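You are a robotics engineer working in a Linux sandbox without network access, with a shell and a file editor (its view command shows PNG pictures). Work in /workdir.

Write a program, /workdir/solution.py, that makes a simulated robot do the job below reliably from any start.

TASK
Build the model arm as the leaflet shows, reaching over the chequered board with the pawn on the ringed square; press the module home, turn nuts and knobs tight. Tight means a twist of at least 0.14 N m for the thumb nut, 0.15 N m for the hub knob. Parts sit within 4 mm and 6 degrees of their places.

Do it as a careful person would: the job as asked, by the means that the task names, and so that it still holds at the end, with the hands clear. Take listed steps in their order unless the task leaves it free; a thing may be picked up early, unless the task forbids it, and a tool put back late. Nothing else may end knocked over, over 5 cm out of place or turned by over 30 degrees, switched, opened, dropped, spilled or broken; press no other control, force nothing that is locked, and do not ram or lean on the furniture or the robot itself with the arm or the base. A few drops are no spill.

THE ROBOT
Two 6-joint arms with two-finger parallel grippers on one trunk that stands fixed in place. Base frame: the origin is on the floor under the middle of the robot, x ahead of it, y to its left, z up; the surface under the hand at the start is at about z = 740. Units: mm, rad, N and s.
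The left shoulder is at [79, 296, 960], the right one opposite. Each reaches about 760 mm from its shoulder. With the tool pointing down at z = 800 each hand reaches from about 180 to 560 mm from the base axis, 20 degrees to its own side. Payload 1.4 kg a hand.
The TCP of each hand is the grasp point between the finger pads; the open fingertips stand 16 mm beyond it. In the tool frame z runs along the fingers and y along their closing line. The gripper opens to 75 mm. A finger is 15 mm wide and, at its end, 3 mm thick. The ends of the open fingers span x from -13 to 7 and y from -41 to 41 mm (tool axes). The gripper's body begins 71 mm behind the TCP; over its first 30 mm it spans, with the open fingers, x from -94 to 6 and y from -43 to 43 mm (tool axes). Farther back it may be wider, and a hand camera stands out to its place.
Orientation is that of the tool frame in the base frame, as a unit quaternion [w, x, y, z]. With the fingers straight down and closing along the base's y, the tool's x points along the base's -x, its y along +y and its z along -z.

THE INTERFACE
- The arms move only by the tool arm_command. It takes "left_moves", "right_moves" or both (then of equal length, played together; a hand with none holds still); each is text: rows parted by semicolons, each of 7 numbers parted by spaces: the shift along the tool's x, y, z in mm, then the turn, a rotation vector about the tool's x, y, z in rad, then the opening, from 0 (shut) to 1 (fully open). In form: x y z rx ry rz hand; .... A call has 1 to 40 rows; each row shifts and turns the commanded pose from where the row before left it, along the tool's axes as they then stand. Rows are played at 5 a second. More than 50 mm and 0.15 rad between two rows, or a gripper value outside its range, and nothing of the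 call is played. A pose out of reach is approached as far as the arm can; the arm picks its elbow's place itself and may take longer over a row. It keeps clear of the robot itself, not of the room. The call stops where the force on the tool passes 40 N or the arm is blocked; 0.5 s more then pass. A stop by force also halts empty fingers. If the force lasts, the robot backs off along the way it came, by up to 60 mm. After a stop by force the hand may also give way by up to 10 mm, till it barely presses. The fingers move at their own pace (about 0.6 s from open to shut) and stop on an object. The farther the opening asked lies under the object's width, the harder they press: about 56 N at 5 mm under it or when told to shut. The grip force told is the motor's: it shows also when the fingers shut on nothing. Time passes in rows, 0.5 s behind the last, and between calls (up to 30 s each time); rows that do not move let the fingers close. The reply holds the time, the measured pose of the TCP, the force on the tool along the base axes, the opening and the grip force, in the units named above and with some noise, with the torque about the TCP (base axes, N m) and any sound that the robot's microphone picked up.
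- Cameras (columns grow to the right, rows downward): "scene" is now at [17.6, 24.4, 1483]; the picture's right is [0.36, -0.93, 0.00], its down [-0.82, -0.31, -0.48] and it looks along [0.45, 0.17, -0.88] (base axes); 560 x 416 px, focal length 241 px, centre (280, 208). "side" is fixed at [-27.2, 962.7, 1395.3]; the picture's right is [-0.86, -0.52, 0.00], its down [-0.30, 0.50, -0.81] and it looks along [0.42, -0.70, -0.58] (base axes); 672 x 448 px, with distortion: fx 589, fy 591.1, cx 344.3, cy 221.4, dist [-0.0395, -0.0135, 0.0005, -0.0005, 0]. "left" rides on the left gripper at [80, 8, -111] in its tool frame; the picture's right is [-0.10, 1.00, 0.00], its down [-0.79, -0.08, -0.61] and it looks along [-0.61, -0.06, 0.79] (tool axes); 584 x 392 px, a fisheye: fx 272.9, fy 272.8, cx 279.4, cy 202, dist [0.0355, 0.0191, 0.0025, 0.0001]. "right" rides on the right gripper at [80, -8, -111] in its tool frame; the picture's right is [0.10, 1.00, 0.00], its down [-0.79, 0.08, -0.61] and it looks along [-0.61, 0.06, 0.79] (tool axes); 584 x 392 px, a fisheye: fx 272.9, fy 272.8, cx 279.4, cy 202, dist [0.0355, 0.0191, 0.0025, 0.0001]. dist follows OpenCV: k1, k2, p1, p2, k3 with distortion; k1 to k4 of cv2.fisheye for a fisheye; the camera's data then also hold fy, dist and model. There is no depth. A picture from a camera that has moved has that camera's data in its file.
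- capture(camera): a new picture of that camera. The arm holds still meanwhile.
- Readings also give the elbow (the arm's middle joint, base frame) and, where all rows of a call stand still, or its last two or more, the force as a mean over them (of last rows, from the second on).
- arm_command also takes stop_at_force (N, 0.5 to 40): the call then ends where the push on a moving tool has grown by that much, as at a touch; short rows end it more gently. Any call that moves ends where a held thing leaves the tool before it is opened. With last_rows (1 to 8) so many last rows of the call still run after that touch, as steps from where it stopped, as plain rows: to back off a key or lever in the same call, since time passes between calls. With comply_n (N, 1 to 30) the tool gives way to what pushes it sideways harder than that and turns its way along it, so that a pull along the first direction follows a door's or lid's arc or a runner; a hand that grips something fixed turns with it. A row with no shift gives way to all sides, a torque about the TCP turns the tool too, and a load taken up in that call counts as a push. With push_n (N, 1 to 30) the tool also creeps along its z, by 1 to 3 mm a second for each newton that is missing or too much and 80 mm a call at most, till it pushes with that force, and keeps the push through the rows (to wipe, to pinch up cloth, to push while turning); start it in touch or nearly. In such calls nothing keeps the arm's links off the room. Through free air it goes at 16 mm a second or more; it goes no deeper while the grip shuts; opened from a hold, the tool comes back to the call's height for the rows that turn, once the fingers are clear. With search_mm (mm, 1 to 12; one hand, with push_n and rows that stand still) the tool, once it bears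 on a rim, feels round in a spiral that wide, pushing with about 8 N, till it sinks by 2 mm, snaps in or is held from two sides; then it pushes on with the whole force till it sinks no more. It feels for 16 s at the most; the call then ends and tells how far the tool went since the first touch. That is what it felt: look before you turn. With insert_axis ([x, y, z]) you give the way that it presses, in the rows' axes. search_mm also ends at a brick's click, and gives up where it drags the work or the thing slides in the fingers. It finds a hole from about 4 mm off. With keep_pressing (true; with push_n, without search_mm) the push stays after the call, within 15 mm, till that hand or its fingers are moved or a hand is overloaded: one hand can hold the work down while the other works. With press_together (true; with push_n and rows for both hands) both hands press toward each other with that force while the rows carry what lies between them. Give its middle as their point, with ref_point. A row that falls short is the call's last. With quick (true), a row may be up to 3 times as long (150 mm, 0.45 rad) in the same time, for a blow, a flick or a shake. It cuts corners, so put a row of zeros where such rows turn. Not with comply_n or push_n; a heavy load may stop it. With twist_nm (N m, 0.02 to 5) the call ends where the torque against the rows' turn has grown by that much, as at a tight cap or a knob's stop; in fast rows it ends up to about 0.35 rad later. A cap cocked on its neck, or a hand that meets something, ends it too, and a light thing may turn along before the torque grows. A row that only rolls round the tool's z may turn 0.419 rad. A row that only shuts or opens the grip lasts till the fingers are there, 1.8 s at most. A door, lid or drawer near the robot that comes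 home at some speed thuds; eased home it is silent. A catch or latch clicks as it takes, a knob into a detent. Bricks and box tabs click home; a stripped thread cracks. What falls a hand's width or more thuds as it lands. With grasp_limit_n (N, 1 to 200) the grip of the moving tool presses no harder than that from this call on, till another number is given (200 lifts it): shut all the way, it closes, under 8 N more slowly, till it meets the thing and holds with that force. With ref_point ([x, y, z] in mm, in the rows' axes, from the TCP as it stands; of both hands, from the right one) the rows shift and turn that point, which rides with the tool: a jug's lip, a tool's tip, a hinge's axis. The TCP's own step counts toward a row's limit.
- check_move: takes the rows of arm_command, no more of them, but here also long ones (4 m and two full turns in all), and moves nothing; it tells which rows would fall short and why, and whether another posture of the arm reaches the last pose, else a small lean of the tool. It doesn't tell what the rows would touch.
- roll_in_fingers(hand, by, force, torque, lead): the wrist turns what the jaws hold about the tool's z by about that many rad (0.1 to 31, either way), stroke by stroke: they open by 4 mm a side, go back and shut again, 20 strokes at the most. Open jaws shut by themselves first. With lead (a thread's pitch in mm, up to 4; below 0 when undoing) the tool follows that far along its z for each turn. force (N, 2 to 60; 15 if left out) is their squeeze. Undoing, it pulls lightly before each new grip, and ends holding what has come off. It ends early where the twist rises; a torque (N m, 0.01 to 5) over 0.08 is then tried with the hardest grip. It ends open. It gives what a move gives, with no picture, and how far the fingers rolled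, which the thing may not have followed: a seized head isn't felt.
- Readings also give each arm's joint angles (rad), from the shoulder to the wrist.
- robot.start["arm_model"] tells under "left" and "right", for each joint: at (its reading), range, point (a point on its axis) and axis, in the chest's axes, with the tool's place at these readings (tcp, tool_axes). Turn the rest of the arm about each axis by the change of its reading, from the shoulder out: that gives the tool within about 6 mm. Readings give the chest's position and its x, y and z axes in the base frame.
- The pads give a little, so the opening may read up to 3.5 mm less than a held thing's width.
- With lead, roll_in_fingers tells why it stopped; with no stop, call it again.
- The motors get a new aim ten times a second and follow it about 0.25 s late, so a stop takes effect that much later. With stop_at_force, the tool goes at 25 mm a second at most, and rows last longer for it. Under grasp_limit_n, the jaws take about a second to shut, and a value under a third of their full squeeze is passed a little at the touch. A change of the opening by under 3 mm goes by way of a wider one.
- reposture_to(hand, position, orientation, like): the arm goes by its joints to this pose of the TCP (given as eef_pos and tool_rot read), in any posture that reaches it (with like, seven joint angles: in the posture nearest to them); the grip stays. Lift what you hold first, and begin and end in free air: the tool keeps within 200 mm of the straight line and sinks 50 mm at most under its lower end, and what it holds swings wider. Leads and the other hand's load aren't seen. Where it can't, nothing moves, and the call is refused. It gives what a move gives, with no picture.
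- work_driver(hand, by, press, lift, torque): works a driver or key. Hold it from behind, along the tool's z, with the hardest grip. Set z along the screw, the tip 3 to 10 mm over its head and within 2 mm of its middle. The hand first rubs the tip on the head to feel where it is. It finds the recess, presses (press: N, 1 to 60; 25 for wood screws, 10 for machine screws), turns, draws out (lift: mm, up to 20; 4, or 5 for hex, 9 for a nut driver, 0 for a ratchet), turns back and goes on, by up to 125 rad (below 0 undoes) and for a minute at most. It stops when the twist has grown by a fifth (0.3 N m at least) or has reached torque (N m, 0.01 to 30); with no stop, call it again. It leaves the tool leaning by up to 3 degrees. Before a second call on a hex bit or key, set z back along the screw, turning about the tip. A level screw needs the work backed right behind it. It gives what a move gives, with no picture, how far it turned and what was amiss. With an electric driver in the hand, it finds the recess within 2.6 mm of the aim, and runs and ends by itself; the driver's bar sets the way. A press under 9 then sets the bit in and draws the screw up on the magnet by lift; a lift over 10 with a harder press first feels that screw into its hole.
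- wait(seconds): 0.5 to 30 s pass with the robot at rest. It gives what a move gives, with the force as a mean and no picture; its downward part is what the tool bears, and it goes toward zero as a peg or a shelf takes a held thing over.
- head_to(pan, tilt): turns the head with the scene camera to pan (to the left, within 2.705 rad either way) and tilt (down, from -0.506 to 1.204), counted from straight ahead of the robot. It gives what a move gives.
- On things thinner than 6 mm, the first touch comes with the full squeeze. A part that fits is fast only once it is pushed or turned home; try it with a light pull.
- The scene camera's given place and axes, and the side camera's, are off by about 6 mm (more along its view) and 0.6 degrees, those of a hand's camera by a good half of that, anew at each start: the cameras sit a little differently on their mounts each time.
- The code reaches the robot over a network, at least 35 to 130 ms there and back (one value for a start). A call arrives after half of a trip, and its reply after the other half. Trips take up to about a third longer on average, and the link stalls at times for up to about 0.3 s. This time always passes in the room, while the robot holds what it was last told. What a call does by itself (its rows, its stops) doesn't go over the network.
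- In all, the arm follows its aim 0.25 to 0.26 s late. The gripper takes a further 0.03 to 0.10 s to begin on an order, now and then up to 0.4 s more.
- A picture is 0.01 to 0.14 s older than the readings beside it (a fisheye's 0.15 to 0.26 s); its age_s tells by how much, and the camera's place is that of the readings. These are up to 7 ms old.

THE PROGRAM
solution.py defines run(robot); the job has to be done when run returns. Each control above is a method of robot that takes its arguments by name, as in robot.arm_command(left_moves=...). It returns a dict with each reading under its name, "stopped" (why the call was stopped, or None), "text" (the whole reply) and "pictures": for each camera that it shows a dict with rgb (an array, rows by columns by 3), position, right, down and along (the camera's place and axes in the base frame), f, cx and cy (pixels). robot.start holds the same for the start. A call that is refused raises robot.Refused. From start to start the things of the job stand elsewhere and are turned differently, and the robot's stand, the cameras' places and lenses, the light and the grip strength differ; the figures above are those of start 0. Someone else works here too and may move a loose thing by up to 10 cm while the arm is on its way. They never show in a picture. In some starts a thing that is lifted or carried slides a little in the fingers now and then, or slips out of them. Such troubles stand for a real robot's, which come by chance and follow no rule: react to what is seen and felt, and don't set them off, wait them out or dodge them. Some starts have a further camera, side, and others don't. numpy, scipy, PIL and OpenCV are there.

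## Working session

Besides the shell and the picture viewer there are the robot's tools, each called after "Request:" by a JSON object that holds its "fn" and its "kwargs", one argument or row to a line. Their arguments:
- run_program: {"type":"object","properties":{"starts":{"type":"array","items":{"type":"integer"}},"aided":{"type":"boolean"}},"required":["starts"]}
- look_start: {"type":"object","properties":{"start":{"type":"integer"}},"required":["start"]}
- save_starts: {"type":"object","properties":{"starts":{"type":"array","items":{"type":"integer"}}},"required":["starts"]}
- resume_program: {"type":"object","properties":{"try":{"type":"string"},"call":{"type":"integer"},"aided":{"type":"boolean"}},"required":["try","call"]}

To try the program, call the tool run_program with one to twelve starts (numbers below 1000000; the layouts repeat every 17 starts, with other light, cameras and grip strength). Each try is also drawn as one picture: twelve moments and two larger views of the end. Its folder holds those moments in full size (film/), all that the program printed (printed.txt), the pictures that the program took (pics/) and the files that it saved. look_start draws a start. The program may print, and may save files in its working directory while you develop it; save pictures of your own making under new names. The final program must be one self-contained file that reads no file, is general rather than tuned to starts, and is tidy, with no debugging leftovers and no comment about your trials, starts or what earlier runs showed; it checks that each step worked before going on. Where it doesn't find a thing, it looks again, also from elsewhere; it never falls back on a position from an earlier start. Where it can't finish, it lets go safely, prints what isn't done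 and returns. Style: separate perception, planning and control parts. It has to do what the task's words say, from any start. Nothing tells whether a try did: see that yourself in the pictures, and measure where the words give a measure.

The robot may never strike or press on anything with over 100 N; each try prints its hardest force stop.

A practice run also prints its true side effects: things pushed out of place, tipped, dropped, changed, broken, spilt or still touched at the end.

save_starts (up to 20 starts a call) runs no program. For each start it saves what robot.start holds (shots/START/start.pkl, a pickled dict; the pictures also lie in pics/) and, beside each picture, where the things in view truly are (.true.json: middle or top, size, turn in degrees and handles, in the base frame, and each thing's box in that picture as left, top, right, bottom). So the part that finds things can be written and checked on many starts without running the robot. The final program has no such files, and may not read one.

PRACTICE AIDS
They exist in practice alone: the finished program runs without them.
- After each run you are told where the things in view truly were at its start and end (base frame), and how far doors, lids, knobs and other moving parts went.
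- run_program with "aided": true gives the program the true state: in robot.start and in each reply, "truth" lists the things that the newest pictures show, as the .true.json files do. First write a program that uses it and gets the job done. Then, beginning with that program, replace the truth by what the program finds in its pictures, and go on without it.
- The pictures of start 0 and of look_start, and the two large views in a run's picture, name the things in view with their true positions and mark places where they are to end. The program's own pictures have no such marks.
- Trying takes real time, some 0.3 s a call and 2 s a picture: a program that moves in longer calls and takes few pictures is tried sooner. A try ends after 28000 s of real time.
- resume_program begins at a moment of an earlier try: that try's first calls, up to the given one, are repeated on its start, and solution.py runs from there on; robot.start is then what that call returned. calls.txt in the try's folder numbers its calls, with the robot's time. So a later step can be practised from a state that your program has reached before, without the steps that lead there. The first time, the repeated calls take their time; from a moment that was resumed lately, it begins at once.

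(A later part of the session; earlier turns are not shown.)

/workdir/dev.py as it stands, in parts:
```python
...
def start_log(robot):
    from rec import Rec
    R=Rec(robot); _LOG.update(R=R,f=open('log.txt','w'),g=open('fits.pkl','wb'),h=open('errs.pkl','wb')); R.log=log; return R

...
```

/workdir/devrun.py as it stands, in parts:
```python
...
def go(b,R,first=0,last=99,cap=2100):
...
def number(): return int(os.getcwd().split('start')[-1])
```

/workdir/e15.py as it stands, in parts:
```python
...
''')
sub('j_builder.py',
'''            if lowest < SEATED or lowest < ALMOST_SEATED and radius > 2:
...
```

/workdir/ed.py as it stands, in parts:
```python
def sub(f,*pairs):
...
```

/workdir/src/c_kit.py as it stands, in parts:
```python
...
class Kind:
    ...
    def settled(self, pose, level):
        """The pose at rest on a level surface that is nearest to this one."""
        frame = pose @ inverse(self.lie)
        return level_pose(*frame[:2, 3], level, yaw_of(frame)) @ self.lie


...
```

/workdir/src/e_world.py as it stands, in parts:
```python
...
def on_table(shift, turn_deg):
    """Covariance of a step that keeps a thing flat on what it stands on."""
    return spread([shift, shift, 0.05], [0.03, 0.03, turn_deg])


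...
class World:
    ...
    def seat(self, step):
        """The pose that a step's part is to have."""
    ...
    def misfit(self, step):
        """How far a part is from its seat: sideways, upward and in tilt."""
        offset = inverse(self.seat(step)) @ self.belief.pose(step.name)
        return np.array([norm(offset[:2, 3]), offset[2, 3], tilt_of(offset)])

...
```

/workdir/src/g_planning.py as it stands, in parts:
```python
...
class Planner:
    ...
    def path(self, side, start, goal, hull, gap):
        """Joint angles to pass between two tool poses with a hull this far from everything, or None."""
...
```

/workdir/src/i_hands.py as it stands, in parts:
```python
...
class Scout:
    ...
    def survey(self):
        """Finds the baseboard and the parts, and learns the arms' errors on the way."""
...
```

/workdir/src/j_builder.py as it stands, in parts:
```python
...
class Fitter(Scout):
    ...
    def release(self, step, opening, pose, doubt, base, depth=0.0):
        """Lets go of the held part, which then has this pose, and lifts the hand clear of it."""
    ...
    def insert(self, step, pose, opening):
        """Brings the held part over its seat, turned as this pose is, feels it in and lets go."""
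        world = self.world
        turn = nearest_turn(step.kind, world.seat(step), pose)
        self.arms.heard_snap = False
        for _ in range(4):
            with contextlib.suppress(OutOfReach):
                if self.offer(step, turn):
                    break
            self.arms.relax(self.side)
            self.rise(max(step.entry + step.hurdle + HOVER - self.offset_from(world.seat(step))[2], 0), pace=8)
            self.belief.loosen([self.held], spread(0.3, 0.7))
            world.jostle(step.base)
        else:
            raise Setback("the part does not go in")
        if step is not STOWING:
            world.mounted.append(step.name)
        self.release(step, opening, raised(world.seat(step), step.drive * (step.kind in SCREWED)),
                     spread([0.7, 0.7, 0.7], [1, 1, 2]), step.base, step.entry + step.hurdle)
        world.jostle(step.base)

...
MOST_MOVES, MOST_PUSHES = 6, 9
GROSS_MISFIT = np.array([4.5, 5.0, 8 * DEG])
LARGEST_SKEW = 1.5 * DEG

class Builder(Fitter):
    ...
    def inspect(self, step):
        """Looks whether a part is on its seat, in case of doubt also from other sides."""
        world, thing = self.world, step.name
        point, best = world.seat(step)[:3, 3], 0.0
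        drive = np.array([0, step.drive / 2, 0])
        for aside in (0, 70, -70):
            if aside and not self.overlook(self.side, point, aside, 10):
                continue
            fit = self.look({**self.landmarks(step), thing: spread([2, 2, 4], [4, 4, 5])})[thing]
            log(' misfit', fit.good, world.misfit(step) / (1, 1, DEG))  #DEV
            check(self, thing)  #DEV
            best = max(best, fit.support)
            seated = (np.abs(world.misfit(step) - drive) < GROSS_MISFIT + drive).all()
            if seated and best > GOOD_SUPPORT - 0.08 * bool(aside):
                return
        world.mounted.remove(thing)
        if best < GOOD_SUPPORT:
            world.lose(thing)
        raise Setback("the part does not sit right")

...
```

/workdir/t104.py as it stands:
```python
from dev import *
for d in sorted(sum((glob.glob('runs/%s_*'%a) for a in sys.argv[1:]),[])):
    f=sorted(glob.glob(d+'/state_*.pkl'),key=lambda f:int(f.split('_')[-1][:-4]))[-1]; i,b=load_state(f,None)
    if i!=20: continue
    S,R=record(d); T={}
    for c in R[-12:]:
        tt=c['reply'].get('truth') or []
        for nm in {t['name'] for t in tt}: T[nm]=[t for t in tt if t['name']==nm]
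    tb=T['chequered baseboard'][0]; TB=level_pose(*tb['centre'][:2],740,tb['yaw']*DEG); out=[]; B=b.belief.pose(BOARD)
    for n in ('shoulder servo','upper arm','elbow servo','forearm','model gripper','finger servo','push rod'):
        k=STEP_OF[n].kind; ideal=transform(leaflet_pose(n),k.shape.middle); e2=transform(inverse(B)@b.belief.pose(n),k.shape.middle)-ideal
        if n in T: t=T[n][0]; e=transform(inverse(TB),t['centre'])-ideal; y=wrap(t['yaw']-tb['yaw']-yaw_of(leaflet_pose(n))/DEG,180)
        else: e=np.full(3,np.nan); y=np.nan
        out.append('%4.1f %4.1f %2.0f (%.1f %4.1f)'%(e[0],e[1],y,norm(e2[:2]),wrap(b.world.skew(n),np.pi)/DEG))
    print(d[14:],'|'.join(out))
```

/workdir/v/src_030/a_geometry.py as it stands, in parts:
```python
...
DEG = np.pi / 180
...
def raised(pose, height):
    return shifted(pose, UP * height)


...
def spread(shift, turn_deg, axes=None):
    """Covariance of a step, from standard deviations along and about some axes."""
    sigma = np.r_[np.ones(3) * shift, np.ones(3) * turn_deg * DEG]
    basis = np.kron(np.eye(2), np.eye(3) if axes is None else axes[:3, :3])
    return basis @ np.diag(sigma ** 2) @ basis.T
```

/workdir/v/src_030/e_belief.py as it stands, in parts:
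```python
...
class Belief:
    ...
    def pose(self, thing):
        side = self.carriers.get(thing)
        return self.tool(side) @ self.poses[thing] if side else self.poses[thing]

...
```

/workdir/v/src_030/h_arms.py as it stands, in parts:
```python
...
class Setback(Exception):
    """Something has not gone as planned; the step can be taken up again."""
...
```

```bash
cd /workdir; cat src/c_kit.py src/e_world.py
```

```text
@dataclass(frozen=True)
class Grip:
    """Two faces to hold a part by: their middle, the line between them and the tips' height.

    For more reach the jaws may come down askew and bring the part round as they
    shut: by `swing` about the vertical and by `roll` about the faces' length.
    """
    x: float
    y: float
    across: str
    width: float
    tip: float
    cost: float = 0.0
    swing: float = 0.0
    roll: float = 0.0

    @property
    def askew(self):
        return bool(self.swing or self.roll)


@dataclass(eq=False)
class Kind:
    """A kind of part, upright or fallen; `turns` is how often it looks the same in a full turn.

    A fallen part has the pose `lie` in a level frame on the table, in which its grips are
    given. A quarter turn makes it the kind `righted`.
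    """
    shape: Shape
    turns: int
    colours: tuple
    grips: tuple = ()
    lie: np.ndarray = field(default_factory=make_pose)
    righted: "Kind" = None

    @cached_property
    def resting(self):
        """The shape in the level frame."""
        return self.shape.at(self.lie)

    def settled(self, pose, level):
        """The pose at rest on a level surface that is nearest to this one."""
        frame = pose @ inverse(self.lie)
        return level_pose(*frame[:2, 3], level, yaw_of(frame)) @ self.lie


def bar_grips(across, width, places):
    """Grips across a bar at places along it, of which the first is the best."""
    return tuple(Grip(place * (across == "y"), place * (across == "x"), across, width, 1.2,
                      abs(place - places[0]) / 50 + np.sqrt(abs(swing) / 30) + abs(roll) * (2.2 if swing else 0.8),
                      swing * DEG, roll * 3.3 / (width + 3))
                 for place in places for swing in range(-60, 61, 12) for roll in (0, -1, 1))


def hub_holes(z):
    return hole(0, 0, z, 5.5) + joined(hole(x, y, z, 4.6) for x, y in four(8.45, 8.45))


# A colour is a range of hue (degrees), of saturation and of brightness, with the table as grey 1.
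GREY = ((-180, 360), (0, 0.2), (0.55, 9))
BLACK = ((-180, 360), (0, 0.25), (0, 0.6))
WOOD = ((15, 48), (0.3, 0.75), (0.4, 9))
YELLOW = ((32, 62), (0.4, 1), (0.4, 9))
ORANGE = ((5, 28), (0.5, 1), (0.4, 9))
RED = ((-20, 12), (0.3, 1), (0.3, 9))
PURPLE = ((255, 310), (0.25, 1), (0.2, 9))
BLUE = ((200, 240), (0.3, 1), (0.2, 9))
GREEN = ((120, 170), (0.3, 1), (0.2, 9))

TABLE_Z = 740.0
ROUND = 24
BOARD_TOP = 20.0
SHOULDER_X, SHOULDER_Y, POST_Y = -90.0, 47.0, 33.0
BASEBOARD = Kind(
    box(0, 0, 309.5, 189.4, 2.5, 19.3, 0.5) + chequer(67, -11, 20.1, 18)
    + rectangle(67, -11, 20.1, 157.7, 157.7, outside=1)
    + pocket(SHOULDER_X - 10, SHOULDER_Y, 43.2, 23.2, 2.65, 20, 39.8)
    + pocket(-42, -45.1, 33.7, 59.7, 2.45, 20, 26.5)
    + joined(cylinder(SHOULDER_X, SHOULDER_Y + y, 11.8, 20, 54.9)
             + pin(SHOULDER_X, SHOULDER_Y + y, 5, 54.9, 74) for y in (-POST_Y, POST_Y))
    + joined(cylinder(x - 110.1, y - 53, 7.5, 20, 24.5) + pin(x - 110.1, y - 53, 4.6, 24.5, 31, top=3.2)
             for x, y in four(26, 16)),
    1, (WOOD, RED))
PAWN = Kind(
    cone(0, 0, 0, 3, 13.6, 13.6) + circle(0, 0, 0.5, 13.6) + cone(0, 0, 4, 14, 10.4, 5.4)
    + cone(0, 0, 14.3, 16, 8.8, 8.8, 0.5) + cone(0, 0, 19, 22.5, 8.6, 8.6)
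    + cone(0, 0, 22.5, 25, 8, 4, 0.3) + circle(0, 0, 21.8, 8.4),
    ROUND, (BLACK,), (Grip(0, 0, "y", 9, 10),))
BATTERY = Kind(
    box(0, 0, 32, 58, 0, 18.3) + joined(line((-15, y, 18.3), (15, y, 18.3)) for y in (-11.8, 11.8)),
    2, (YELLOW, BLACK), (Grip(0, 0, "x", 32, 9.5), Grip(0, 0, "y", 58, 9.5, 0.2)))
DRIVER_BOARD = Kind(
    box(0, 0, 62, 42, 0, 1.6, rounding=2) + joined(hole(x, y, 1.6, 4.8) for x, y in four(26, 16))
    + box(8, 0, 15.7, 7.8, 1.6, 7.8) + box(-24.5, 0, 8.9, 17.9, 1.6, 14.8)
    + cylinder(-12, 12, 7.2, 1.6, 13),
    1, (BLUE, GREEN), (Grip(8, 0, "y", 8, 2.5), Grip(-24.5, 0, "y", 18, 5, 0.2),
                       Grip(8, 0, "x", 16, 2.5, 0.3), Grip(-24.5, 0, "x", 9, 5, 0.3)))
MODULE = Kind(
    box(0, 0, 22.4, 14.5, 0, 18) + rectangle(0, 0, 18, 14.3, 10.3, outside=-1),
    2, (RED,), (Grip(0, 0, "y", 15, 7), Grip(0, 0, "x", 22, 7, 0.1)))
SERVO_SHAPE = (
    box(0, 0, 39.9, 20, 0, 35) + box(0, 0, 54, 18.2, 24.5, 26.8) + cylinder(10, 0, 15.6, 35, 43)
    + box(10, 0, 7.8, 7.8, 43, 50.7) + pin(10, 0, 5, 50.7, 72, 2)
    + joined(circle(x, y, 26.8, 3.1) for x, y in four(23.7, 4.8)))
SERVO_GRIPS = (Grip(0, 0, "y", 20, 23.5), Grip(0, 0, "x", 54, 19, 0.4), Grip(10, 0, "any", 5, 54, 0.9))
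SHOULDER_SERVO = Kind(SERVO_SHAPE, 1, (BLACK,), SERVO_GRIPS)
ELBOW_SERVO = Kind(SERVO_SHAPE, 1, (BLUE,), SERVO_GRIPS)
CLAMP_BAR = Kind(
    box(0, 0, 24.7, 87.8, 0, 6.8, rounding=5) + hole(0, 0, 6.8, 17.2)
    + hole(0, -POST_Y, 6.8, 5.75) + hole(0, POST_Y, 6.8, 5.75),
    2, (GREY,), bar_grips("x", 25, (0, -22, 22)))
THUMB_NUT = Kind(cylinder(0, 0, 20.4, 3, 14.2) + hole(0, 0, 14.2, 4.9) + cylinder(0, 0, 12, 0, 3),
                 ROUND, (YELLOW,), (Grip(0, 0, "y", 21, 5),))
HORN = Kind(
    cylinder(0, 0, 33.9, 0, 8.8) + rectangle(0, 0, 8.8, 7.8, 7.8, 3)
    + joined(pin(x, y, 4.1, 8.8, 15.3) for x, y in four(8.48, 8.48)),
    4, (GREY,), (Grip(0, 0, "any", 34, 1.2),))
UPPER_ARM = Kind(
    box(34, 0, 220, 31.2, 0, 7, rounding=4) + pocket(120, 0, 43.1, 23.1, 2.7, 7, 27) + hub_holes(7)
    + cylinder(-58, 0, 29.4, 7, 11.2) + pin(-58, 0, 7.8, 11.2, 47),
    1, (ORANGE,), bar_grips("y", 31, (20, 0, 45, -25, 70))
    + (Grip(-58, 0, "any", 8, 15, 1.2), Grip(120, 0, "x", 51, 10, 1.4)))
HUB_KNOB = Kind(cylinder(0, 0, 25, 0.6, 14.2) + hole(0, 0, 14.2, 5) + block(0, 0, 9, 9, 0, 0.6),
                ROUND, (BLACK,), (Grip(0, 0, "y", 25, 4),))
COUNTERWEIGHT = Kind(cylinder(0, 0, 30.3, 0, 14.6) + hole(0, 0, 14.6, 8.1),
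                     ROUND, (YELLOW,), (Grip(0, 0, "y", 30, 4),))
FOREARM = Kind(
    box(19.4, 0, 162, 29.2, 0, 7.1, rounding=4) + pocket(85, 0, 23.4, 17.5, 2.6, 7.1, 17.6)
    + pocket(-45, 0, 25.8, 14.9, 2, 7.1, 16.4) + hub_holes(7.1),
    1, (GREEN,), bar_grips("y", 29, (15, 0, 50)))
MODEL_GRIPPER = Kind(
    box(0, 0, 27.6, 21.7, 75, 88.1) + box(0, 0, 20, 14.8, 45, 75) + block(0, 0, 20, 14, 0, 45)
    + cylinder(0, 0, 10.9, 88.1, 91.2) + pin(0, 0, 4, 91.2, 102, top=3.4),
    2, (BLACK,), (Grip(0, 0, "y", 22, 78.5), Grip(0, 0, "x", 28, 78.5)))
STAND_SHAPE = box(0, 0, 60, 60, 0, 6.3) + pocket(0, 0, 24.6, 18.6, 7.2, 6.3, 61)
STAND_FLOOR, STAND_DEPTH = 8.0, 53.0
LOADED_STAND = Kind(STAND_SHAPE + MODEL_GRIPPER.shape.at(level_pose(z=STAND_FLOOR)), 2, (WOOD,))
FINGER_SERVO = Kind(
    box(0, 0, 23, 11.9, 0, 22.7) + cylinder(0, 0, 10.9, 22.7, 25.8) + pin(0, 0, 4, 25.8, 37, top=3.4),
    2, (PURPLE,), (Grip(0, 0, "y", 12, 12.5), Grip(0, 0, "x", 23, 12.5, 0.1),
                  Grip(0, 0, "any", 4, 28, 0.9)))
PUSH_ROD = Kind(
    box(0, 0, 142, 12, 0, 6.6, rounding=3) + hole(-65, 0, 6.6, 4.8) + hole(65, 0, 6.6, 4.8),
    2, (GREY,), bar_grips("y", 12, (0, -25, 25, -50, 50, -64, 64)))

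# The quarter turns after which a dropped part may come to rest.
FALLS = {PAWN: (1,), BATTERY: (1,), MODULE: (1, 2), SHOULDER_SERVO: (1, -1), ELBOW_SERVO: (1, -1),
         THUMB_NUT: (1, 2), HUB_KNOB: (1,), COUNTERWEIGHT: (1,), MODEL_GRIPPER: (1,), FINGER_SERVO: (1,)}


def toppled(kind, grip, quarters, righted):
    """The kind of a part that has fallen over about the line between a grip's faces."""
    axis = np.eye(3)["xy".index(grip.across)]
    lie = min((kind.shape.grounded(make_pose(axes=rotation(axis * (90 * quarters + more) * DEG)))
               for more in range(-20, 21)), key=lambda pose: transform(pose, kind.shape.centre_of_mass)[2])
    spots = transform(lie, [UP * (grip.tip + higher) for higher in (3, 6)])
    grips = tuple(Grip(x, y, grip.across, grip.width, max(z - 7, 1.2), 0.2 * index)
                  for index, (x, y, z) in enumerate(spots))
    return Kind(kind.shape, kind.turns if quarters == 2 else 1, kind.colours, grips, lie, righted)


@cache
def lies_of(kind):
    """A kind of part upright, and in each of the ways that it may lie after a fall."""
    lies = [kind]
    for grip, quarters in itertools.product(kind.grips, FALLS.get(kind, ())):
        if grip.across != "any":
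            lies.append(toppled(kind, grip, quarters, lies[-1] if quarters == 2 else kind))
    return lies


@cache
def firmly_held(kind):
    """A kind of part with only those grips by which it can be twisted."""
    return replace(kind, grips=tuple(grip for grip in kind.grips if grip.across != "any" and not grip.askew))


def lie_at(kind, pose):
    """The kind, upright or fallen, of a part that has this pose."""
    return min(lies_of(kind), key=lambda lie: tilt_of(pose @ inverse(lie.lie)))


@dataclass(eq=False)
class Step:
    """A part and its seat on an earlier one, which it first meets `entry` above the seat.

    A part that is pressed or screwed home slides down only till `drive` above its seat.
    `hurdle` is how much higher than the entry it has to pass on its way there. A part that
    sits on the pins of others is centred on these.
    """
    name: str
    kind: Kind
    base: str
    seat: np.ndarray
    entry: float
    landmarks: tuple = ()
    drive: float = 0.0
    hurdle: float = 0.0
    pins: tuple = ()


BOARD, STAND = "baseboard", "stand"
SCREWED = (THUMB_NUT, HUB_KNOB)
LINKS = (UPPER_ARM, FOREARM)
BARS, BAR_HEIGHT = (*LINKS, CLAMP_BAR, PUSH_ROD), 6.8
SHOULDER_PARTS = ("clamp bar", "shoulder servo")
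ELBOW_PARTS = ("upper arm", "elbow servo")
STEPS = (
    Step("pawn", PAWN, BOARD, level_pose(40, -38, BOARD_TOP), 0),
    Step("battery", BATTERY, BOARD, level_pose(-42, -45, BOARD_TOP), 6.5),
    Step("driver board", DRIVER_BOARD, BOARD, level_pose(-110, -53, 25), 6),
    Step("module", MODULE, "driver board", level_pose(8, 0, 1.8), 6, ("driver board",), drive=2),
    Step("shoulder servo", SHOULDER_SERVO, BOARD, level_pose(SHOULDER_X - 10, SHOULDER_Y, BOARD_TOP), 20),
    Step("clamp bar", CLAMP_BAR, BOARD, level_pose(SHOULDER_X, SHOULDER_Y, 55.4), 18.6, hurdle=18),
    Step("first thumb nut", THUMB_NUT, BOARD, level_pose(SHOULDER_X, SHOULDER_Y + POST_Y, 62.2), 11.8,
         drive=5.3),
    Step("second thumb nut", THUMB_NUT, BOARD, level_pose(SHOULDER_X, SHOULDER_Y - POST_Y, 62.2), 11.8,
         drive=5.3),
    Step("shoulder horn", HORN, "shoulder servo", level_pose(10, 0, 43.5), 28.5, SHOULDER_PARTS),
    Step("upper arm", UPPER_ARM, "shoulder servo", level_pose(10, 0, 53.1), 18.9,
         (*SHOULDER_PARTS, "shoulder horn"), pins=("shoulder horn",)),
    Step("shoulder knob", HUB_KNOB, "shoulder servo", level_pose(10, 0, 60.2), 11.8,
         ("upper arm", "shoulder servo"), drive=5.3),
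    Step("first counterweight", COUNTERWEIGHT, "upper arm", level_pose(-58, 0, 12), 35, ("upper arm",)),
    Step("second counterweight", COUNTERWEIGHT, "upper arm", level_pose(-58, 0, 27), 20, ("upper arm",)),
    Step("elbow servo", ELBOW_SERVO, "upper arm", level_pose(120, 0, 7), 20, ("upper arm",)),
    Step("elbow horn", HORN, "elbow servo", level_pose(10, 0, 43.5), 28.5, ELBOW_PARTS),
    Step("forearm", FOREARM, "elbow servo", level_pose(10, 0, 53.1, -90 * DEG), 18.9,
         (*ELBOW_PARTS, "elbow horn"), pins=("elbow horn",)),
    Step("elbow knob", HUB_KNOB, "elbow servo", level_pose(10, 0, 60.2), 11.8, ("forearm", *ELBOW_PARTS),
         drive=5.3),
    Step("model gripper", MODEL_GRIPPER, "forearm", level_pose(85, 0, -57.2), 75, ("forearm",)),
    Step("finger servo", FINGER_SERVO, "forearm", level_pose(-45, 0, 7.4), 9, ("forearm",)),
    Step("push rod", PUSH_ROD, "forearm", level_pose(20, 0, 34.2), 10.4,
         ("forearm", "finger servo", "model gripper"), pins=("finger servo", "model gripper")),
)
STEP_OF = {step.name: step for step in STEPS}
STOWING = Step("model gripper", MODEL_GRIPPER, STAND, level_pose(z=STAND_FLOOR), STAND_DEPTH, (STAND,))


def leaflet_pose(thing):
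    """The pose on the baseboard that the leaflet shows for a part."""
    return np.eye(4) if thing == BOARD else leaflet_pose(STEP_OF[thing].base) @ STEP_OF[thing].seat


LEAFLET_SHAPE = (box(149, 0, 298, 422, -3, 0, 0) + rectangle(149, 0, 0, 298, 422)).at(
    make_pose(axes=rotation((0, -60 * DEG, 0))))
# =============================================================================
# Perception: keeping track of the things
# =============================================================================

CAMERAS = {side: f"{side} camera" for side in SIDES}
GOOD_SUPPORT, SURE_SUPPORT = 0.5, 0.64


def on_table(shift, turn_deg):
    """Covariance of a step that keeps a thing flat on what it stands on."""
    return spread([shift, shift, 0.05], [0.03, 0.03, turn_deg])


def model_doubt(shape, pose, eye):
    """How far a fit may be off because the shape's sizes are not exact."""
    ray = transform(pose, shape.middle) - eye
    doubt = spread(0.15, 0.03 + 10 / shape.radius ** 1.15)
    doubt[:3, :3] += np.outer(ray, ray) * (0.12 / shape.radius) ** 2
    return doubt


class World:
    """The things on the table, with the belief about where they are."""

    def __init__(self, belief):
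        self.belief = belief
        self.shapes, self.last_seen = {}, {}
        self.mounted = [BOARD]
        self.scenery = Shape()
        self.table = np.zeros(MAP_SIZE, np.uint8)

    def add(self, thing, shape, pose, doubt, moves_with=None):
        self.shapes[thing] = shape
        self.belief.put(thing, pose, doubt, moves_with)

    def lose(self, *things):
        for thing in things:
            self.last_seen[thing] = transform(self.belief.pose(thing), self.shapes.pop(thing).middle)

    def all_but(self, *things):
        return joined([self.scenery] + [shape.at(self.belief.pose(thing))
                                        for thing, shape in self.shapes.items() if thing not in things])

    def find(self, views, steps):
        """Enters the parts of these steps that the views show."""
        steps = list(steps)
        for thorough in (False, True):
            if steps:
                wanted = [self._sought(step) for step in steps]
                found = find_parts(TableMap(views, self.all_but()), self.table, wanted, thorough)
                for kind, pose in sorted(found, key=lambda entry: -entry[1][1, 3]):
                    self._enter(steps.pop(wanted.index(kind)), kind, pose)
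                    wanted.remove(kind)

    def find_lost(self, views, step, least_support):
        """Enters a part if the views show it, any way up, on the table or the baseboard; tells whether they do."""
        slab, *fixtures = BASEBOARD.shape.at(self.belief.pose(BOARD)).solids
        table = TableMap(views, self.all_but()), self.table
        board = TableMap(views, self.all_but(BOARD) + Shape(fixtures), TABLE_Z + BOARD_TOP), footprint(Shape([slab]))
        for surface, thorough in ((table, False), (board, False), (table, True)):
            for kind, pose in find_parts(*surface, [self._sought(step)], thorough, True, least_support):
                self._enter(step, kind, pose)
                return True
        return False

    def _sought(self, step):
        return LOADED_STAND if step.kind is MODEL_GRIPPER and STAND not in self.shapes else step.kind

    def _enter(self, step, kind, pose):
        doubt = on_table(4, 3 + 100 / kind.shape.radius * (kind.turns != ROUND))
        if kind is LOADED_STAND:
            self.add(STAND, STAND_SHAPE, pose, doubt)
            self.add(step.name, step.kind.shape, raised(pose, STAND_FLOOR), spread(0.5, [1, 1, 3]), STAND)
        else:
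            self.add(step.name, kind.shape, pose, doubt)

    def riders(self, thing):
        """A thing with all that is mounted on it."""
        return [thing] + [rider for other in self.mounted if other != BOARD and STEP_OF[other].base == thing
                          for rider in self.riders(other)]

    def move(self, thing, pose, doubt):
        """A thing has gone to about this pose, with all that is mounted on it."""
        riders, motion = self.riders(thing), pose @ inverse(self.belief.pose(thing))
        self.belief.poses.update({rider: motion @ self.belief.pose(rider) for rider in riders})
        self.belief.loosen(riders, doubt)

    def jostle(self, thing):
        """A mounted part, and each of those that bear it, may have moved within its play."""
        bearer = thing
        while bearer in STEP_OF:
            step = STEP_OF[bearer]
            self.belief.loosen(self.riders(bearer), spread([0.3, 0.3, 0.1], [0.25, 0.25, 0.7]))
            self.belief.measure(bearer, step.base, self.belief.pose(step.base) @ step.seat,
                                spread([1.8, 1.8, 1.2], [2.5, 2.5, 9]))
            bearer = step.base
        self.belief.loosen(self.riders(BOARD), on_table(0.15, 0.05))

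    def mount_camera(self, side, picture, opening):
        """Works out how a hand's camera sits, from where it shows the fingers."""
        view, tool = View(picture), self.belief.postures[side].pose
        fit = locate(view, finger_outline(opening), tool, spread([2.5, 2.5, 4], 0.35, view.pose), count=4)
        seen = fit.support > GOOD_SUPPORT
        mount = inverse(fit.pose if seen else tool) @ view.pose
        tool = self.belief.tool(side)
        self.belief.put(CAMERAS[side], tool @ mount, spread(0.01, 0.01), side, side)
        self.belief.loosen([CAMERAS[side]], spread(0.5 if seen else 3, 0.3), tool[:3, 3])
        log('mount', side, fit.support)  #DEV
        return seen

    def aim(self, view, side, opening, posture=None):
        """Gives a hand's view the pose that it is now believed to have been taken from."""
        tool = self.belief.tool(side, posture)
        view.pose = tool @ self.belief.poses[CAMERAS[side]]
        view.hand = hand_shape(opening).at(tool)
        return view

    def observe(self, view, side, thing, upset=None):
        """Corrects the belief about a thing, if the view shows it; returns the fit.

        `upset` is the covariance of a step that the thing may or may not have made.
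        """
        belief, camera, shape = self.belief, CAMERAS[side], self.shapes[thing]
        pose, others = belief.pose(thing), self.all_but(thing)
        doubt = belief.doubt(thing, camera) + model_doubt(shape, pose, view.eye)
        fit = locate(view, shape, pose, doubt, others, 3)
        enough = 16 if thing != BOARD else 800 if np.trace(doubt[:3, :3]) > 30 else 150
        far = locate(view, shape, pose, doubt + upset, others, 4) if upset is not None else fit
        log('  see', thing, '%.2f/%.2f n%d s%.0f' % (fit.support, far.support, fit.samples, fit.surprise), sv(step_between(pose, fit.pose)), sv(step_between(pose, far.pose)) if far.support > fit.support + 0.03 else '')  #DEV
        if far.samples >= enough and far.support > max(fit.support + self.wariness(thing, far), GOOD_SUPPORT) or (
                upset is not None and fit.surprise > 25 and far.support > GOOD_SUPPORT):
            belief.loosen(self.riders(thing), upset)
            fit, doubt = far, doubt + upset
            log('  UPSET', thing)  #DEV
        if shape is PAWN.shape and thing in self.mounted and not looks_dark(view, shape, fit.pose):
            fit.support = 0.0
        fit.good = fit.samples >= enough and fit.support > GOOD_SUPPORT + 0.05 * (thing == BOARD)
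        note_fit(view, thing, fit)  #DEV
        if fit.good:
            belief.learn(thing, camera, doubt, fit.pose, fit.covariance)
        return fit

    def wariness(self, thing, fit):
        """How much more support than the expected pose a fit needs to show that a thing has moved."""
        chance, step = 0.04 + (fit.samples + 1) ** -0.5, STEP_OF.get(thing)
        if thing not in self.mounted:
            return chance if self.belief.carriers[thing] else 0.06
        if thing == BOARD or step.kind in LINKS:
            return chance
        astray = norm(transform(inverse(self.seat(step)) @ fit.pose, UP * step.entry)[:2])
        return chance + np.interp(astray, (2, 4), (0, 0.15))

    def seat(self, step):
        """The pose that a step's part is to have."""
        seat = self.belief.pose(step.base) @ step.seat
        if len(step.pins) == 1:
            seat[:2, 3] = transform(self.belief.pose(*step.pins), HORN.shape.middle)[:2]
        elif step.pins:
            first, second = (transform(self.belief.pose(thing), UP * self.shapes[thing].height)
                             for thing in step.pins)
            seat = level_pose(*(first + second)[:2] / 2, seat[2, 3], np.arctan2(*(second - first)[1::-1]))
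        return seat

    def misfit(self, step):
        """How far a part is from its seat: sideways, upward and in tilt."""
        offset = inverse(self.seat(step)) @ self.belief.pose(step.name)
        return np.array([norm(offset[:2, 3]), offset[2, 3], tilt_of(offset)])

    def leaflet_seat(self, thing):
        return self.belief.pose(BOARD) @ leaflet_pose(thing)

    def skew(self, thing):
        """How far a part is turned from the way that the leaflet shows it."""
        return wrap(yaw_of(self.belief.pose(thing)) - yaw_of(self.leaflet_seat(thing)))
```

```bash
cd /workdir; cat devrun.py build.py; cat src/i_hands.py
```

```text
from dev import *
import traceback
class Late(BaseException): pass
def go(b,R,first=0,last=99,cap=2100):
    out=[]
    R.cap=cap; R.Late=Late
    for i,step in list(enumerate(STEPS))[first:last]:
        save_state(b,i); t0=R.last['t']
        try: b.take_step(step); out.append('%d:%.0f'%(i,R.last['t']-t0))
        except Late: out.append('%d LATE'%i); break
        except Setback as e:
            out.append('%d FAIL %s'%(i,e)); log('FAIL',step.name,e); save_state(b,i+100); break
        except Exception:
            log(traceback.format_exc()); out.append('%d CRASH'%i); break
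    else:
        save_state(b,min(last,len(STEPS)))
    print(' '.join(out)); R.cap=1e9
    try: b.park()
    except Exception as e: log('park',e)
def number(): return int(os.getcwd().split('start')[-1])
import glob,re
parts=[]
for f in sorted(glob.glob('/workdir/src/*.py')):
    parts.append(''.join(l for l in open(f) if '#DEV' not in l).strip('\n')+'\n')
s='\n\n'.join(parts); open('/workdir/solution.py','w').write(s); compile(s,'s','exec'); print(len(s.split('\n')),'lines; longest',max(map(len,s.split('\n'))))
# =============================================================================
# Control: looking and moving about
# =============================================================================

# Poses of a hand as bearing (degrees, outward), radius, height and lean (degrees).
PARKED = (35, 290, 935, -8)
INNER_LOOKOUTS = ((-38, 420, 930, 8), (-35, 520, 930, 22), (-45, 290, 930, -8), (-5, 290, 930, -8))
OUTER_LOOKOUTS = ((-5, 420, 930, 8), (-10, 520, 930, 22), (25, 520, 930, 22), (30, 420, 930, 8), PARKED)
HEAD_POSES = ((0.1, 0.95), (-0.15, 1.05), (0.35, 0.85))
NUDGE = on_table(3, 1.5)
SHAKE = spread([1.5, 1.5, 1], [2, 2, 3])


class BoardLost(Setback):
    """The baseboard is not where it was."""


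class Scout:
    """Moves the hands through free air, one at a time, and finds things with their cameras."""

    def __init__(self, robot):
        self.robot = robot
        self.arms = Arms(robot)
        self.belief = self.arms.belief
        self.world = World(self.belief)
        self.side = None
        self.held = None
        self.tried_grips = []

    def planner(self, *without):
        return Planner({side: self.belief.reach(side) for side in SIDES}, self.world.all_but(*without),
                       self.tried_grips)

    def load(self):
        """The held part's shape in the tool frame."""
        return self.world.shapes[self.held].at(self.belief.poses[self.held]) if self.held else Shape()

    def travel(self, side, goal, opening=None):
        """Takes a hand, with what it holds, to a pose; the other hand makes way first."""
        if self.side not in (None, side):
            self.park()
        self.side = side
        hull = hand_hull(round(max(self.arms.width(side), opening or 0))) + self.load()
        if opening is not None:
            self.arms.openings[side] = opening
        for _ in range(3):
            corners = self.planner(self.held).path(side, self.belief.tool(side), goal, hull, PATH_GAP)
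            if corners is None:
                break
            with contextlib.suppress(OutOfReach):
                return self.arms.follow(side, corners, goal)
        raise Setback("there is no free way")

    def park(self):
        if self.side:
            self.travel(self.side, self.lookout(self.side, PARKED))
            self.side = self.side if self.held else None

    def rise(self, height, **options):
        """Lifts the working hand straight up, leaning it if that is beyond its reach."""
        tool = self.belief.tool(self.side)
        goal = raised(tool, height)
        if self.belief.reach(self.side).margin(goal) < 0:
            goal = lifted(self.belief.reach(self.side), tool, goal[2, 3], np.inf)
        self.arms.trims[self.side][2] += 3
        with contextlib.suppress(OutOfReach):
            self.arms.move(self.side, goal, **options)

    def capture(self, camera):
        return self.robot.capture(camera=camera)["pictures"][camera]

    def look(self, upsets):
        """Takes a picture with the working hand, and fits the baseboard and other things to it.

        `upsets` gives for each thing the covariance of a step that it may have made.
        """
        arms, side = self.arms, self.side
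        for _ in range(2):
            view, fits = View(self.capture(side)), {}
            for thing, upset in {BOARD: NUDGE, **upsets}.items():
                fits[thing] = self.world.observe(self.world.aim(view, side, arms.width(side)), side, thing, upset)
                if fits[BOARD].samples > 300 and fits[BOARD].support < 0.42:
                    break
            else:
                return fits
            arms.play({side: [arms.commands[side]] * 4})
        raise BoardLost("the baseboard is not where it was")

    def snapshot(self, side, upset=None):
        """A picture with all that it takes to aim it later; the baseboard in it is put to use now."""
        shot = View(self.capture(side)), side, self.arms.width(side), self.belief.postures[side]
        self.world.observe(self.world.aim(*shot), side, BOARD, upset)
        return shot

    def lookout(self, side, place):
        return self.arms.kinematics[side].pose_at(*place)

    def scan(self, finder):
        """The pose that a finder first makes out as the head looks round, or None."""
        for pan, tilt in HEAD_POSES:
            self.robot.head_to(pan=pan, tilt=tilt)
            pose = finder(View(self.capture("scene")))
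            if pose is not None:
                return pose
        return None

    def survey(self):
        """Finds the baseboard and the parts, and learns the arms' errors on the way."""
        arms, world = self.arms, self.world
        unsure = [side for side in SIDES
                  if not world.mount_camera(side, self.robot.start["pictures"][side], arms.width(side))]
        arms.sweep({side: self.lookout(side, PARKED) for side in SIDES})
        for side in unsure:
            world.mount_camera(side, self.capture(side), arms.width(side))
        board = self.scan(find_baseboard)
        if board is None:
            raise Setback("the baseboard is nowhere to be seen")
        leaflet = self.scan(lambda view: find_leaflet(view, board))
        world.add(BOARD, BASEBOARD.shape, board, on_table(8, 1.0))
        rounds = [((side,), place) for side in SIDES for place in INNER_LOOKOUTS]
        shots = []
        for sides, place in rounds + [(SIDES, place) for place in OUTER_LOOKOUTS]:
            arms.sweep({side: self.lookout(side, place) for side in sides})
            shots += [self.snapshot(side) for side in sides]
        views = [world.aim(*shot) for shot in shots]
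        if leaflet is not None:
            guess = self.belief.pose(BOARD) @ inverse(board) @ leaflet
            world.scenery = LEAFLET_SHAPE.at(settle_leaflet(views, level_pose(*guess[:2, 3], TABLE_Z, yaw_of(guess))))
        table_map = TableMap(views, world.all_but())
        world.table = table_map.table * (cv2.dilate(footprint(world.scenery), round_kernel(5)) == 0)
        world.find(views, STEPS)
        world.scenery += table_map.clutter(world.all_but())
        log('missing', [step.name for step in STEPS if step.name not in world.shapes])  #DEV

    def overlook(self, side, point, aside=0.0, back=40.0):
        """Takes a hand high above and somewhat short of a point, if it can get there."""
        reach, obstacles = self.belief.reach(side), self.planner(self.held).obstacles
        hull = hand_hull(FULL_OPENING) + self.load()
        offset = point - reach.arm.base
        radius = np.clip(norm(offset[:2]) - back, 270, 540)
        bearing = (np.arctan2(offset[1], offset[0]) + aside / radius) / DEG * np.sign(reach.arm.base[1])
        tool = reach.arm.pose_at(bearing, radius, 0, np.interp(radius, (290, 420, 540), (-8, 8, 24)))
        for height in (890, 930, 970, 1010):
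            pose = lifted(reach, tool, height, np.inf)
            if reach.margin(pose) > LEAST_MARGIN and obstacles.gap(hull, pose, 25) >= 25:
                self.travel(side, pose, None if self.held else FULL_OPENING)
                return True
        return False

    def refind_board(self):
        """Finds the baseboard anew, with all that is mounted on it."""
        self.park()
        belief, board = self.belief, self.scan(find_baseboard)
        self.world.move(BOARD, belief.pose(BOARD) if board is None else board, on_table(10, 1.5))
        for side in SIDES:
            if side == belief.carriers.get(self.held, side) and self.overlook(side, belief.pose(BOARD)[:3, 3]):
                self.snapshot(side, NUDGE)

    def seek(self, step):
        """Looks for a lost part: round where it was last seen, round the baseboard, and all over the table.

        A faint likeness counts only when there is nothing better anywhere.
        """
        def around(point):
            side = min(SIDES, key=lambda side: self.arms.kinematics[side].radius_of(point))
            return [(side, point, *offsets) for offsets in ((70, 20), (0, 120), (-70, 20))]

        world, board = self.world, self.belief.pose(BOARD)
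        near = around(world.last_seen.get(step.name, board[:3, 3]))
        middle = [lookout for y in (90, -90) for lookout in around(board[:3, 3] + (0, y, 0))]
        everywhere = [(side, self.lookout(side, place)[:3, 3], 0, 0)
                      for side in SIDES for place in INNER_LOOKOUTS + OUTER_LOOKOUTS]
        shots = []
        for lookouts in (near, middle, everywhere, []):
            shots += [self.snapshot(side, NUDGE) for side, *place in lookouts if self.overlook(side, *place)]
            views = [world.aim(*shot) for shot in shots]
            if views and world.find_lost(views, step, SURE_SUPPORT if lookouts else GOOD_SUPPORT + 0.04):
                log('found', step.name, self.belief.pose(step.name)[:3, 3], self.belief.pose(step.name)[:3, 2])  #DEV
                return
        raise Setback("the part is nowhere to be seen")
```

```bash
cd /workdir; cat > e17.py <<'EOF'
from ed import sub
sub('j_builder.py',
'''        self.release(step, opening, raised(world.seat(step), step.drive * (step.kind in SCREWED)),
                     spread([0.7, 0.7, 0.7], [1, 1, 2]), step.base, step.entry + step.hurdle)
''',
'''        if step.entry:
            rest, doubt = raised(world.seat(step), step.drive * (step.kind in SCREWED)), spread(0.7, [1, 1, 2])
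        else:
            rest, doubt = step.kind.settled(self.belief.pose(step.name), world.seat(step)[2, 3]), on_table(2.5, 1)
        self.release(step, opening, rest, doubt, step.base, step.entry + step.hurdle)
''',
'''        """Looks whether a part is on its seat, in case of doubt also from other sides."""
        world, thing = self.world, step.name
        point, best = world.seat(step)[:3, 3], 0.0
        drive = np.array([0, step.drive / 2, 0])
''',
'''        """Looks whether a part is on its seat, in case of doubt also from other sides.

        A part that no seat guides is held to a closer limit, which eases with each try.
        """
        world, thing = self.world, step.name
        point, best = world.seat(step)[:3, 3], 0.0
        drive = np.array([0, step.drive / 2, 0])
        limits = GROSS_MISFIT + drive
        if not step.entry:
            limits[0] = min(limits[0], FREE_MISFIT + 0.3 * len(self.tried_grips))
''',
'''            seated = (np.abs(world.misfit(step) - drive) < GROSS_MISFIT + drive).all()
''',
'''            seated = (np.abs(world.misfit(step) - drive) < limits).all()
''',
'''GROSS_MISFIT = np.array([4.5, 5.0, 8 * DEG])
''',
'''GROSS_MISFIT, FREE_MISFIT = np.array([4.5, 5.0, 8 * DEG]), 2.3
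''')
EOF
python e17.py; grep -n "def spread" -A8 src/a_geometry.py; python t104.py 030; for d in runs/030_*; do echo $d; grep -E " straighten| skew" $d/log.txt | cut -c1-90; done
```

```text
121:def spread(shift, turn_deg, axes=None):
122-    """Covariance of a step, from standard deviations along and about some axes."""
123-    sigma = np.r_[np.ones(3) * shift, np.ones(3) * turn_deg * DEG]
124-    basis = np.kron(np.eye(2), np.eye(3) if axes is None else axes[:3, :3])
125-    return basis @ np.diag(sigma ** 2) @ basis.T
139  0.2  0.3 -1 (0.3  0.5)| 0.0  1.0  1 (0.7  1.3)| 0.2  1.5  1 (2.6  0.4)|-0.5  2.1 -1 (2.1 -0.3)|-1.4  1.7 -1 (2.4 -0.7)| 0.4  0.7  0 (2.5  0.1)|-0.5  1.7 -1 (1.5 -0.5)
140 129.3  2.1  2 (0.0  0.7)|-0.8  0.1  2 (0.8  1.2)|-130.7 -0.5  0 (2.2  1.9)|-0.0  1.8  1 (1.6  0.8)| 1.3  2.4  1 (2.7 -0.8)|-1.2  0.4  2 (1.6  1.1)| 0.1  0.4  1 (0.8  0.7)
142  0.4 -1.2  0 (0.2  0.1)| 0.5 -0.0  1 (1.3  1.2)| 0.0  2.0  1 (4.6  2.3)| 0.9  2.2  1 (6.7  1.2)| 1.9  2.1  1 (6.7  0.9)|-0.9  0.9  2 (7.0  0.4)| 0.5  1.5  1 (7.5  0.9)
143  0.3  0.3  0 (0.2 -0.5)| 0.3 -0.0  0 (0.3 -0.1)|-0.6 -1.5  0 (0.4 -0.3)| 0.4 -1.7  1 (2.3  0.6)| 1.0 -1.2  1 (0.8  0.1)|-1.2 -1.9  1 (2.5  0.6)| 0.4 -2.1  1 (2.4  1.2)
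144  0.2  0.3  0 (0.5  0.2)| 0.0  0.0  0 (0.7  0.9)| 0.2 -0.5  0 (0.7  1.1)| 0.5 -0.9  0 (0.2  0.3)| 0.7 -0.3  0 (0.7  0.3)|-0.6 -1.3  0 (0.3  1.0)| 0.6 -1.3  0 (1.5  0.5)
145  0.6  0.5 -1 (0.1  0.9)| 0.5 -0.0  1 (0.5  0.6)| 0.7 -0.0  1 (1.9  1.4)| 1.0  1.0  1 (2.2  1.5)| 2.7  0.5  1 (3.6  1.1)| 0.2 -0.3  1 (1.9  1.5)| 2.0  0.6  1 (2.3  1.4)
150 -0.2  0.8 -1 (0.1  0.2)|-0.3  1.0  1 (0.9  1.6)|-0.1  2.5  1 (4.0  1.7)| 0.5  2.7  0 (3.9  0.2)| 0.4  3.3  0 (3.3  0.9)| 0.7  3.3  0 (4.4 -0.6)| 0.5  3.3  0 (3.2  0.1)
151 -0.2  0.9 -1 (0.3  0.5)|-0.1  1.1  0 (0.1  0.6)|-0.7  0.6  0 (1.2  0.8)|-0.4  1.1  1 (0.8  1.3)| 2.0  1.2  1 (2.1  1.5)|-1.8  0.0  1 (1.4  1.7)| 0.6  0.6  1 (1.1  1.4)
152  0.5  0.2  0 (0.3 -0.3)| 0.5 -0.7 -1 (0.5  0.3)|-0.0 -2.8 -1 (0.4  0.3)| 0.4 -2.7  1 (1.0  1.2)| 2.0 -3.2  1 (2.6  1.3)|-0.0 -4.0  1 (1.2  1.3)| 0.6 -5.1  1 (2.3  1.2)
158  0.2  0.3 -1 (0.5  1.2)| 1.0  0.1  0 (0.9  0.2)| 0.2 -0.5  0 (1.3  1.2)| 0.5  0.1  0 (2.0  0.8)| 0.7 -0.3  0 (1.9  0.5)| 0.4 -1.3  0 (2.5  1.1)| 0.6 -2.3  0 (3.4  0.7)
167  0.0  0.0  0 (0.4  0.5)|-0.1  1.0  2 (2.0  2.5)| 0.0  3.0  2 (6.7  3.0)| 1.0  3.4  2 (4.1  1.2)| 3.0  4.0  0 (4.6 -0.2)|-1.0  3.0  2 (4.0  0.8)| 1.0  3.0  1 (2.6  1.2)
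runs/030_start139
480 t877  straighten upper arm 1.62 ('left', Grip(x=20, y=0, across='y', width=31, tip=1.2
493 t893  skew 1.46
710 t1304  straighten upper arm 1.53 ('left', Grip(x=20, y=0, across='y', width=31, tip=1.
723 t1320  skew 1.29
795 t1447  straighten upper arm 1.95 ('left', Grip(x=20, y=0, across='y', width=31, tip=1.
807 t1465  skew 1.34
runs/030_start140
791 t1590  straighten forearm 6.14 ('left', Grip(x=15, y=0, across='y', width=29, tip=1.2,
804 t1605  skew 0.13
870 t1704  straighten upper arm 1.71 ('left', Grip(x=20, y=0, across='y', width=31, tip=1.
883 t1724  skew 1.2
runs/030_start141
runs/030_start142
522 t875  straighten upper arm 1.66 ('left', Grip(x=20, y=0, across='y', width=31, tip=1.2
535 t892  skew 1.64
535 t892  straighten upper arm 1.64 ('left', Grip(x=20, y=0, across='y', width=31, tip=1.2
548 t905  skew 1.43
853 t1486  straighten forearm 7.56 ('right', Grip(x=50, y=0, across='y', width=29, tip=1.2
867 t1510  skew 0.19
956 t1689  straighten upper arm 2.71 ('left', Grip(x=20, y=0, across='y', width=31, tip=1.
970 t1715  skew 1.18
runs/030_start143
777 t1458  straighten forearm 4.13 ('left', Grip(x=15, y=0, across='y', width=29, tip=1.2,
790 t1472  skew 0.05
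runs/030_start144
627 t1128  straighten upper arm 5.49 ('left', Grip(x=-25, y=0, across='y', width=31, tip=1
640 t1145  skew 0.24
955 t1727  straighten forearm 6.45 ('right', Grip(x=15, y=0, across='y', width=29, tip=1.2
968 t1741  skew -0.17
runs/030_start145
544 t1087  straighten upper arm 5.47 ('left', Grip(x=20, y=0, across='y', width=31, tip=1.
557 t1107  skew 0.38
833 t1640  straighten forearm 7.15 ('left', Grip(x=15, y=0, across='y', width=29, tip=1.2,
847 t1664  skew 0.41
920 t1782  straighten upper arm 1.85 ('left', Grip(x=20, y=0, across='y', width=31, tip=1.
935 t1808  skew 0.6
runs/030_start150
619 t1218  straighten upper arm 4.71 ('left', Grip(x=120, y=0, across='x', width=51, tip=1
627 t1230  straighten upper arm 4.85 ('left', Grip(x=120, y=0, across='x', width=51, tip=1
639 t1243  skew 1.54
639 t1243  straighten upper arm 1.54 ('left', Grip(x=120, y=0, across='x', width=51, tip=1
652 t1258  skew 1.05
943 t1814  straighten forearm 6.66 ('left', Grip(x=15, y=0, across='y', width=29, tip=1.2,
956 t1828  skew -0.38
1032 t1952  straighten upper arm 1.64 None
1032 t1952  straighten upper arm 1.64 None
1032 t1952  straighten upper arm 1.64 None
runs/030_start151
544 t1027  straighten upper arm 1.72 ('left', Grip(x=20, y=0, across='y', width=31, tip=1.
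557 t1043  skew 0.92
807 t1545  straighten upper arm 1.55 ('left', Grip(x=20, y=0, across='y', width=31, tip=1.
821 t1570  skew 0.41
821 t1570  straighten forearm 5.43 ('right', Grip(x=15, y=0, across='y', width=29, tip=1.2
836 t1596  skew 0.41
runs/030_start152
703 t1307  straighten forearm 4.48 ('left', Grip(x=15, y=0, across='y', width=29, tip=1.2,
717 t1322  skew 0.37
runs/030_start158
910 t1973  straighten upper arm 3.89 ('right', Grip(x=120, y=0, across='x', width=51, tip=
924 t1998  skew -0.08
1198 t2558  straighten forearm 6.97 ('right', Grip(x=15, y=0, across='y', width=29, tip=1.
1211 t2573  skew 0.57
runs/030_start167
627 t1212  straighten upper arm 4.64 ('left', Grip(x=120, y=0, across='x', width=51, tip=1
639 t1228  skew 1.07
920 t1765  straighten forearm 7.5 ('left', Grip(x=15, y=0, across='y', width=29, tip=1.2, 
933 t1779  skew 0.1
1001 t1886  straighten upper arm 2.47 None
1001 t1886  straighten upper arm 2.47 None
1001 t1886  straighten upper arm 2.47 None
```

```bash
cd /workdir; cat > solution.py <<'EOF'
import sys; sys.path.insert(0,'/workdir')
from devrun import *
class Tested(Builder):
    n_insp=0; n_back=0
    def inspect(self,step):
        super().inspect(step)
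        if step.name=='pawn' and not self.n_insp:
            self.n_insp=1; self.world.mounted.remove('pawn'); raise Setback('forced')
    def turn_back(self,*a):
        super().turn_back(*a); self.n_back+=1
        if self.n_back in (1,62): raise Setback('forced')
def run(robot):
    R=start_log(robot); b=(Tested if number() in (171,173,177) else Builder)(R); b.survey(); go(b,R,cap=3100)
EOF
cp solution.py v/solution_031.py; (timeout 500 python fake.py 0 3 2>&1 | tail -12)
```

```text
== fetch second thumb nut left 0.6382271468144045
== fetch shoulder horn left 0.6382271468144045
== fetch push rod right 1.4290592192511056
Setback with the pawn: the part does not sit right.
SETBACK pawn the part does not sit right
0 t 965.3999999999985 77 553 cpu 41.42684888839722
== fetch second counterweight right 0.6382271468144045
== fetch elbow horn left 0.2829200926440225
== fetch push rod left 0.1895282316478012
Setback with the pawn: the part does not sit right.
SETBACK pawn the part does not sit right
3 t 928.7999999999987 76 533 cpu 38.56566333770752
```

```bash
cd /workdir; rm -rf v/src_031; cp -r src v/src_031
```

```text
(no output)
```

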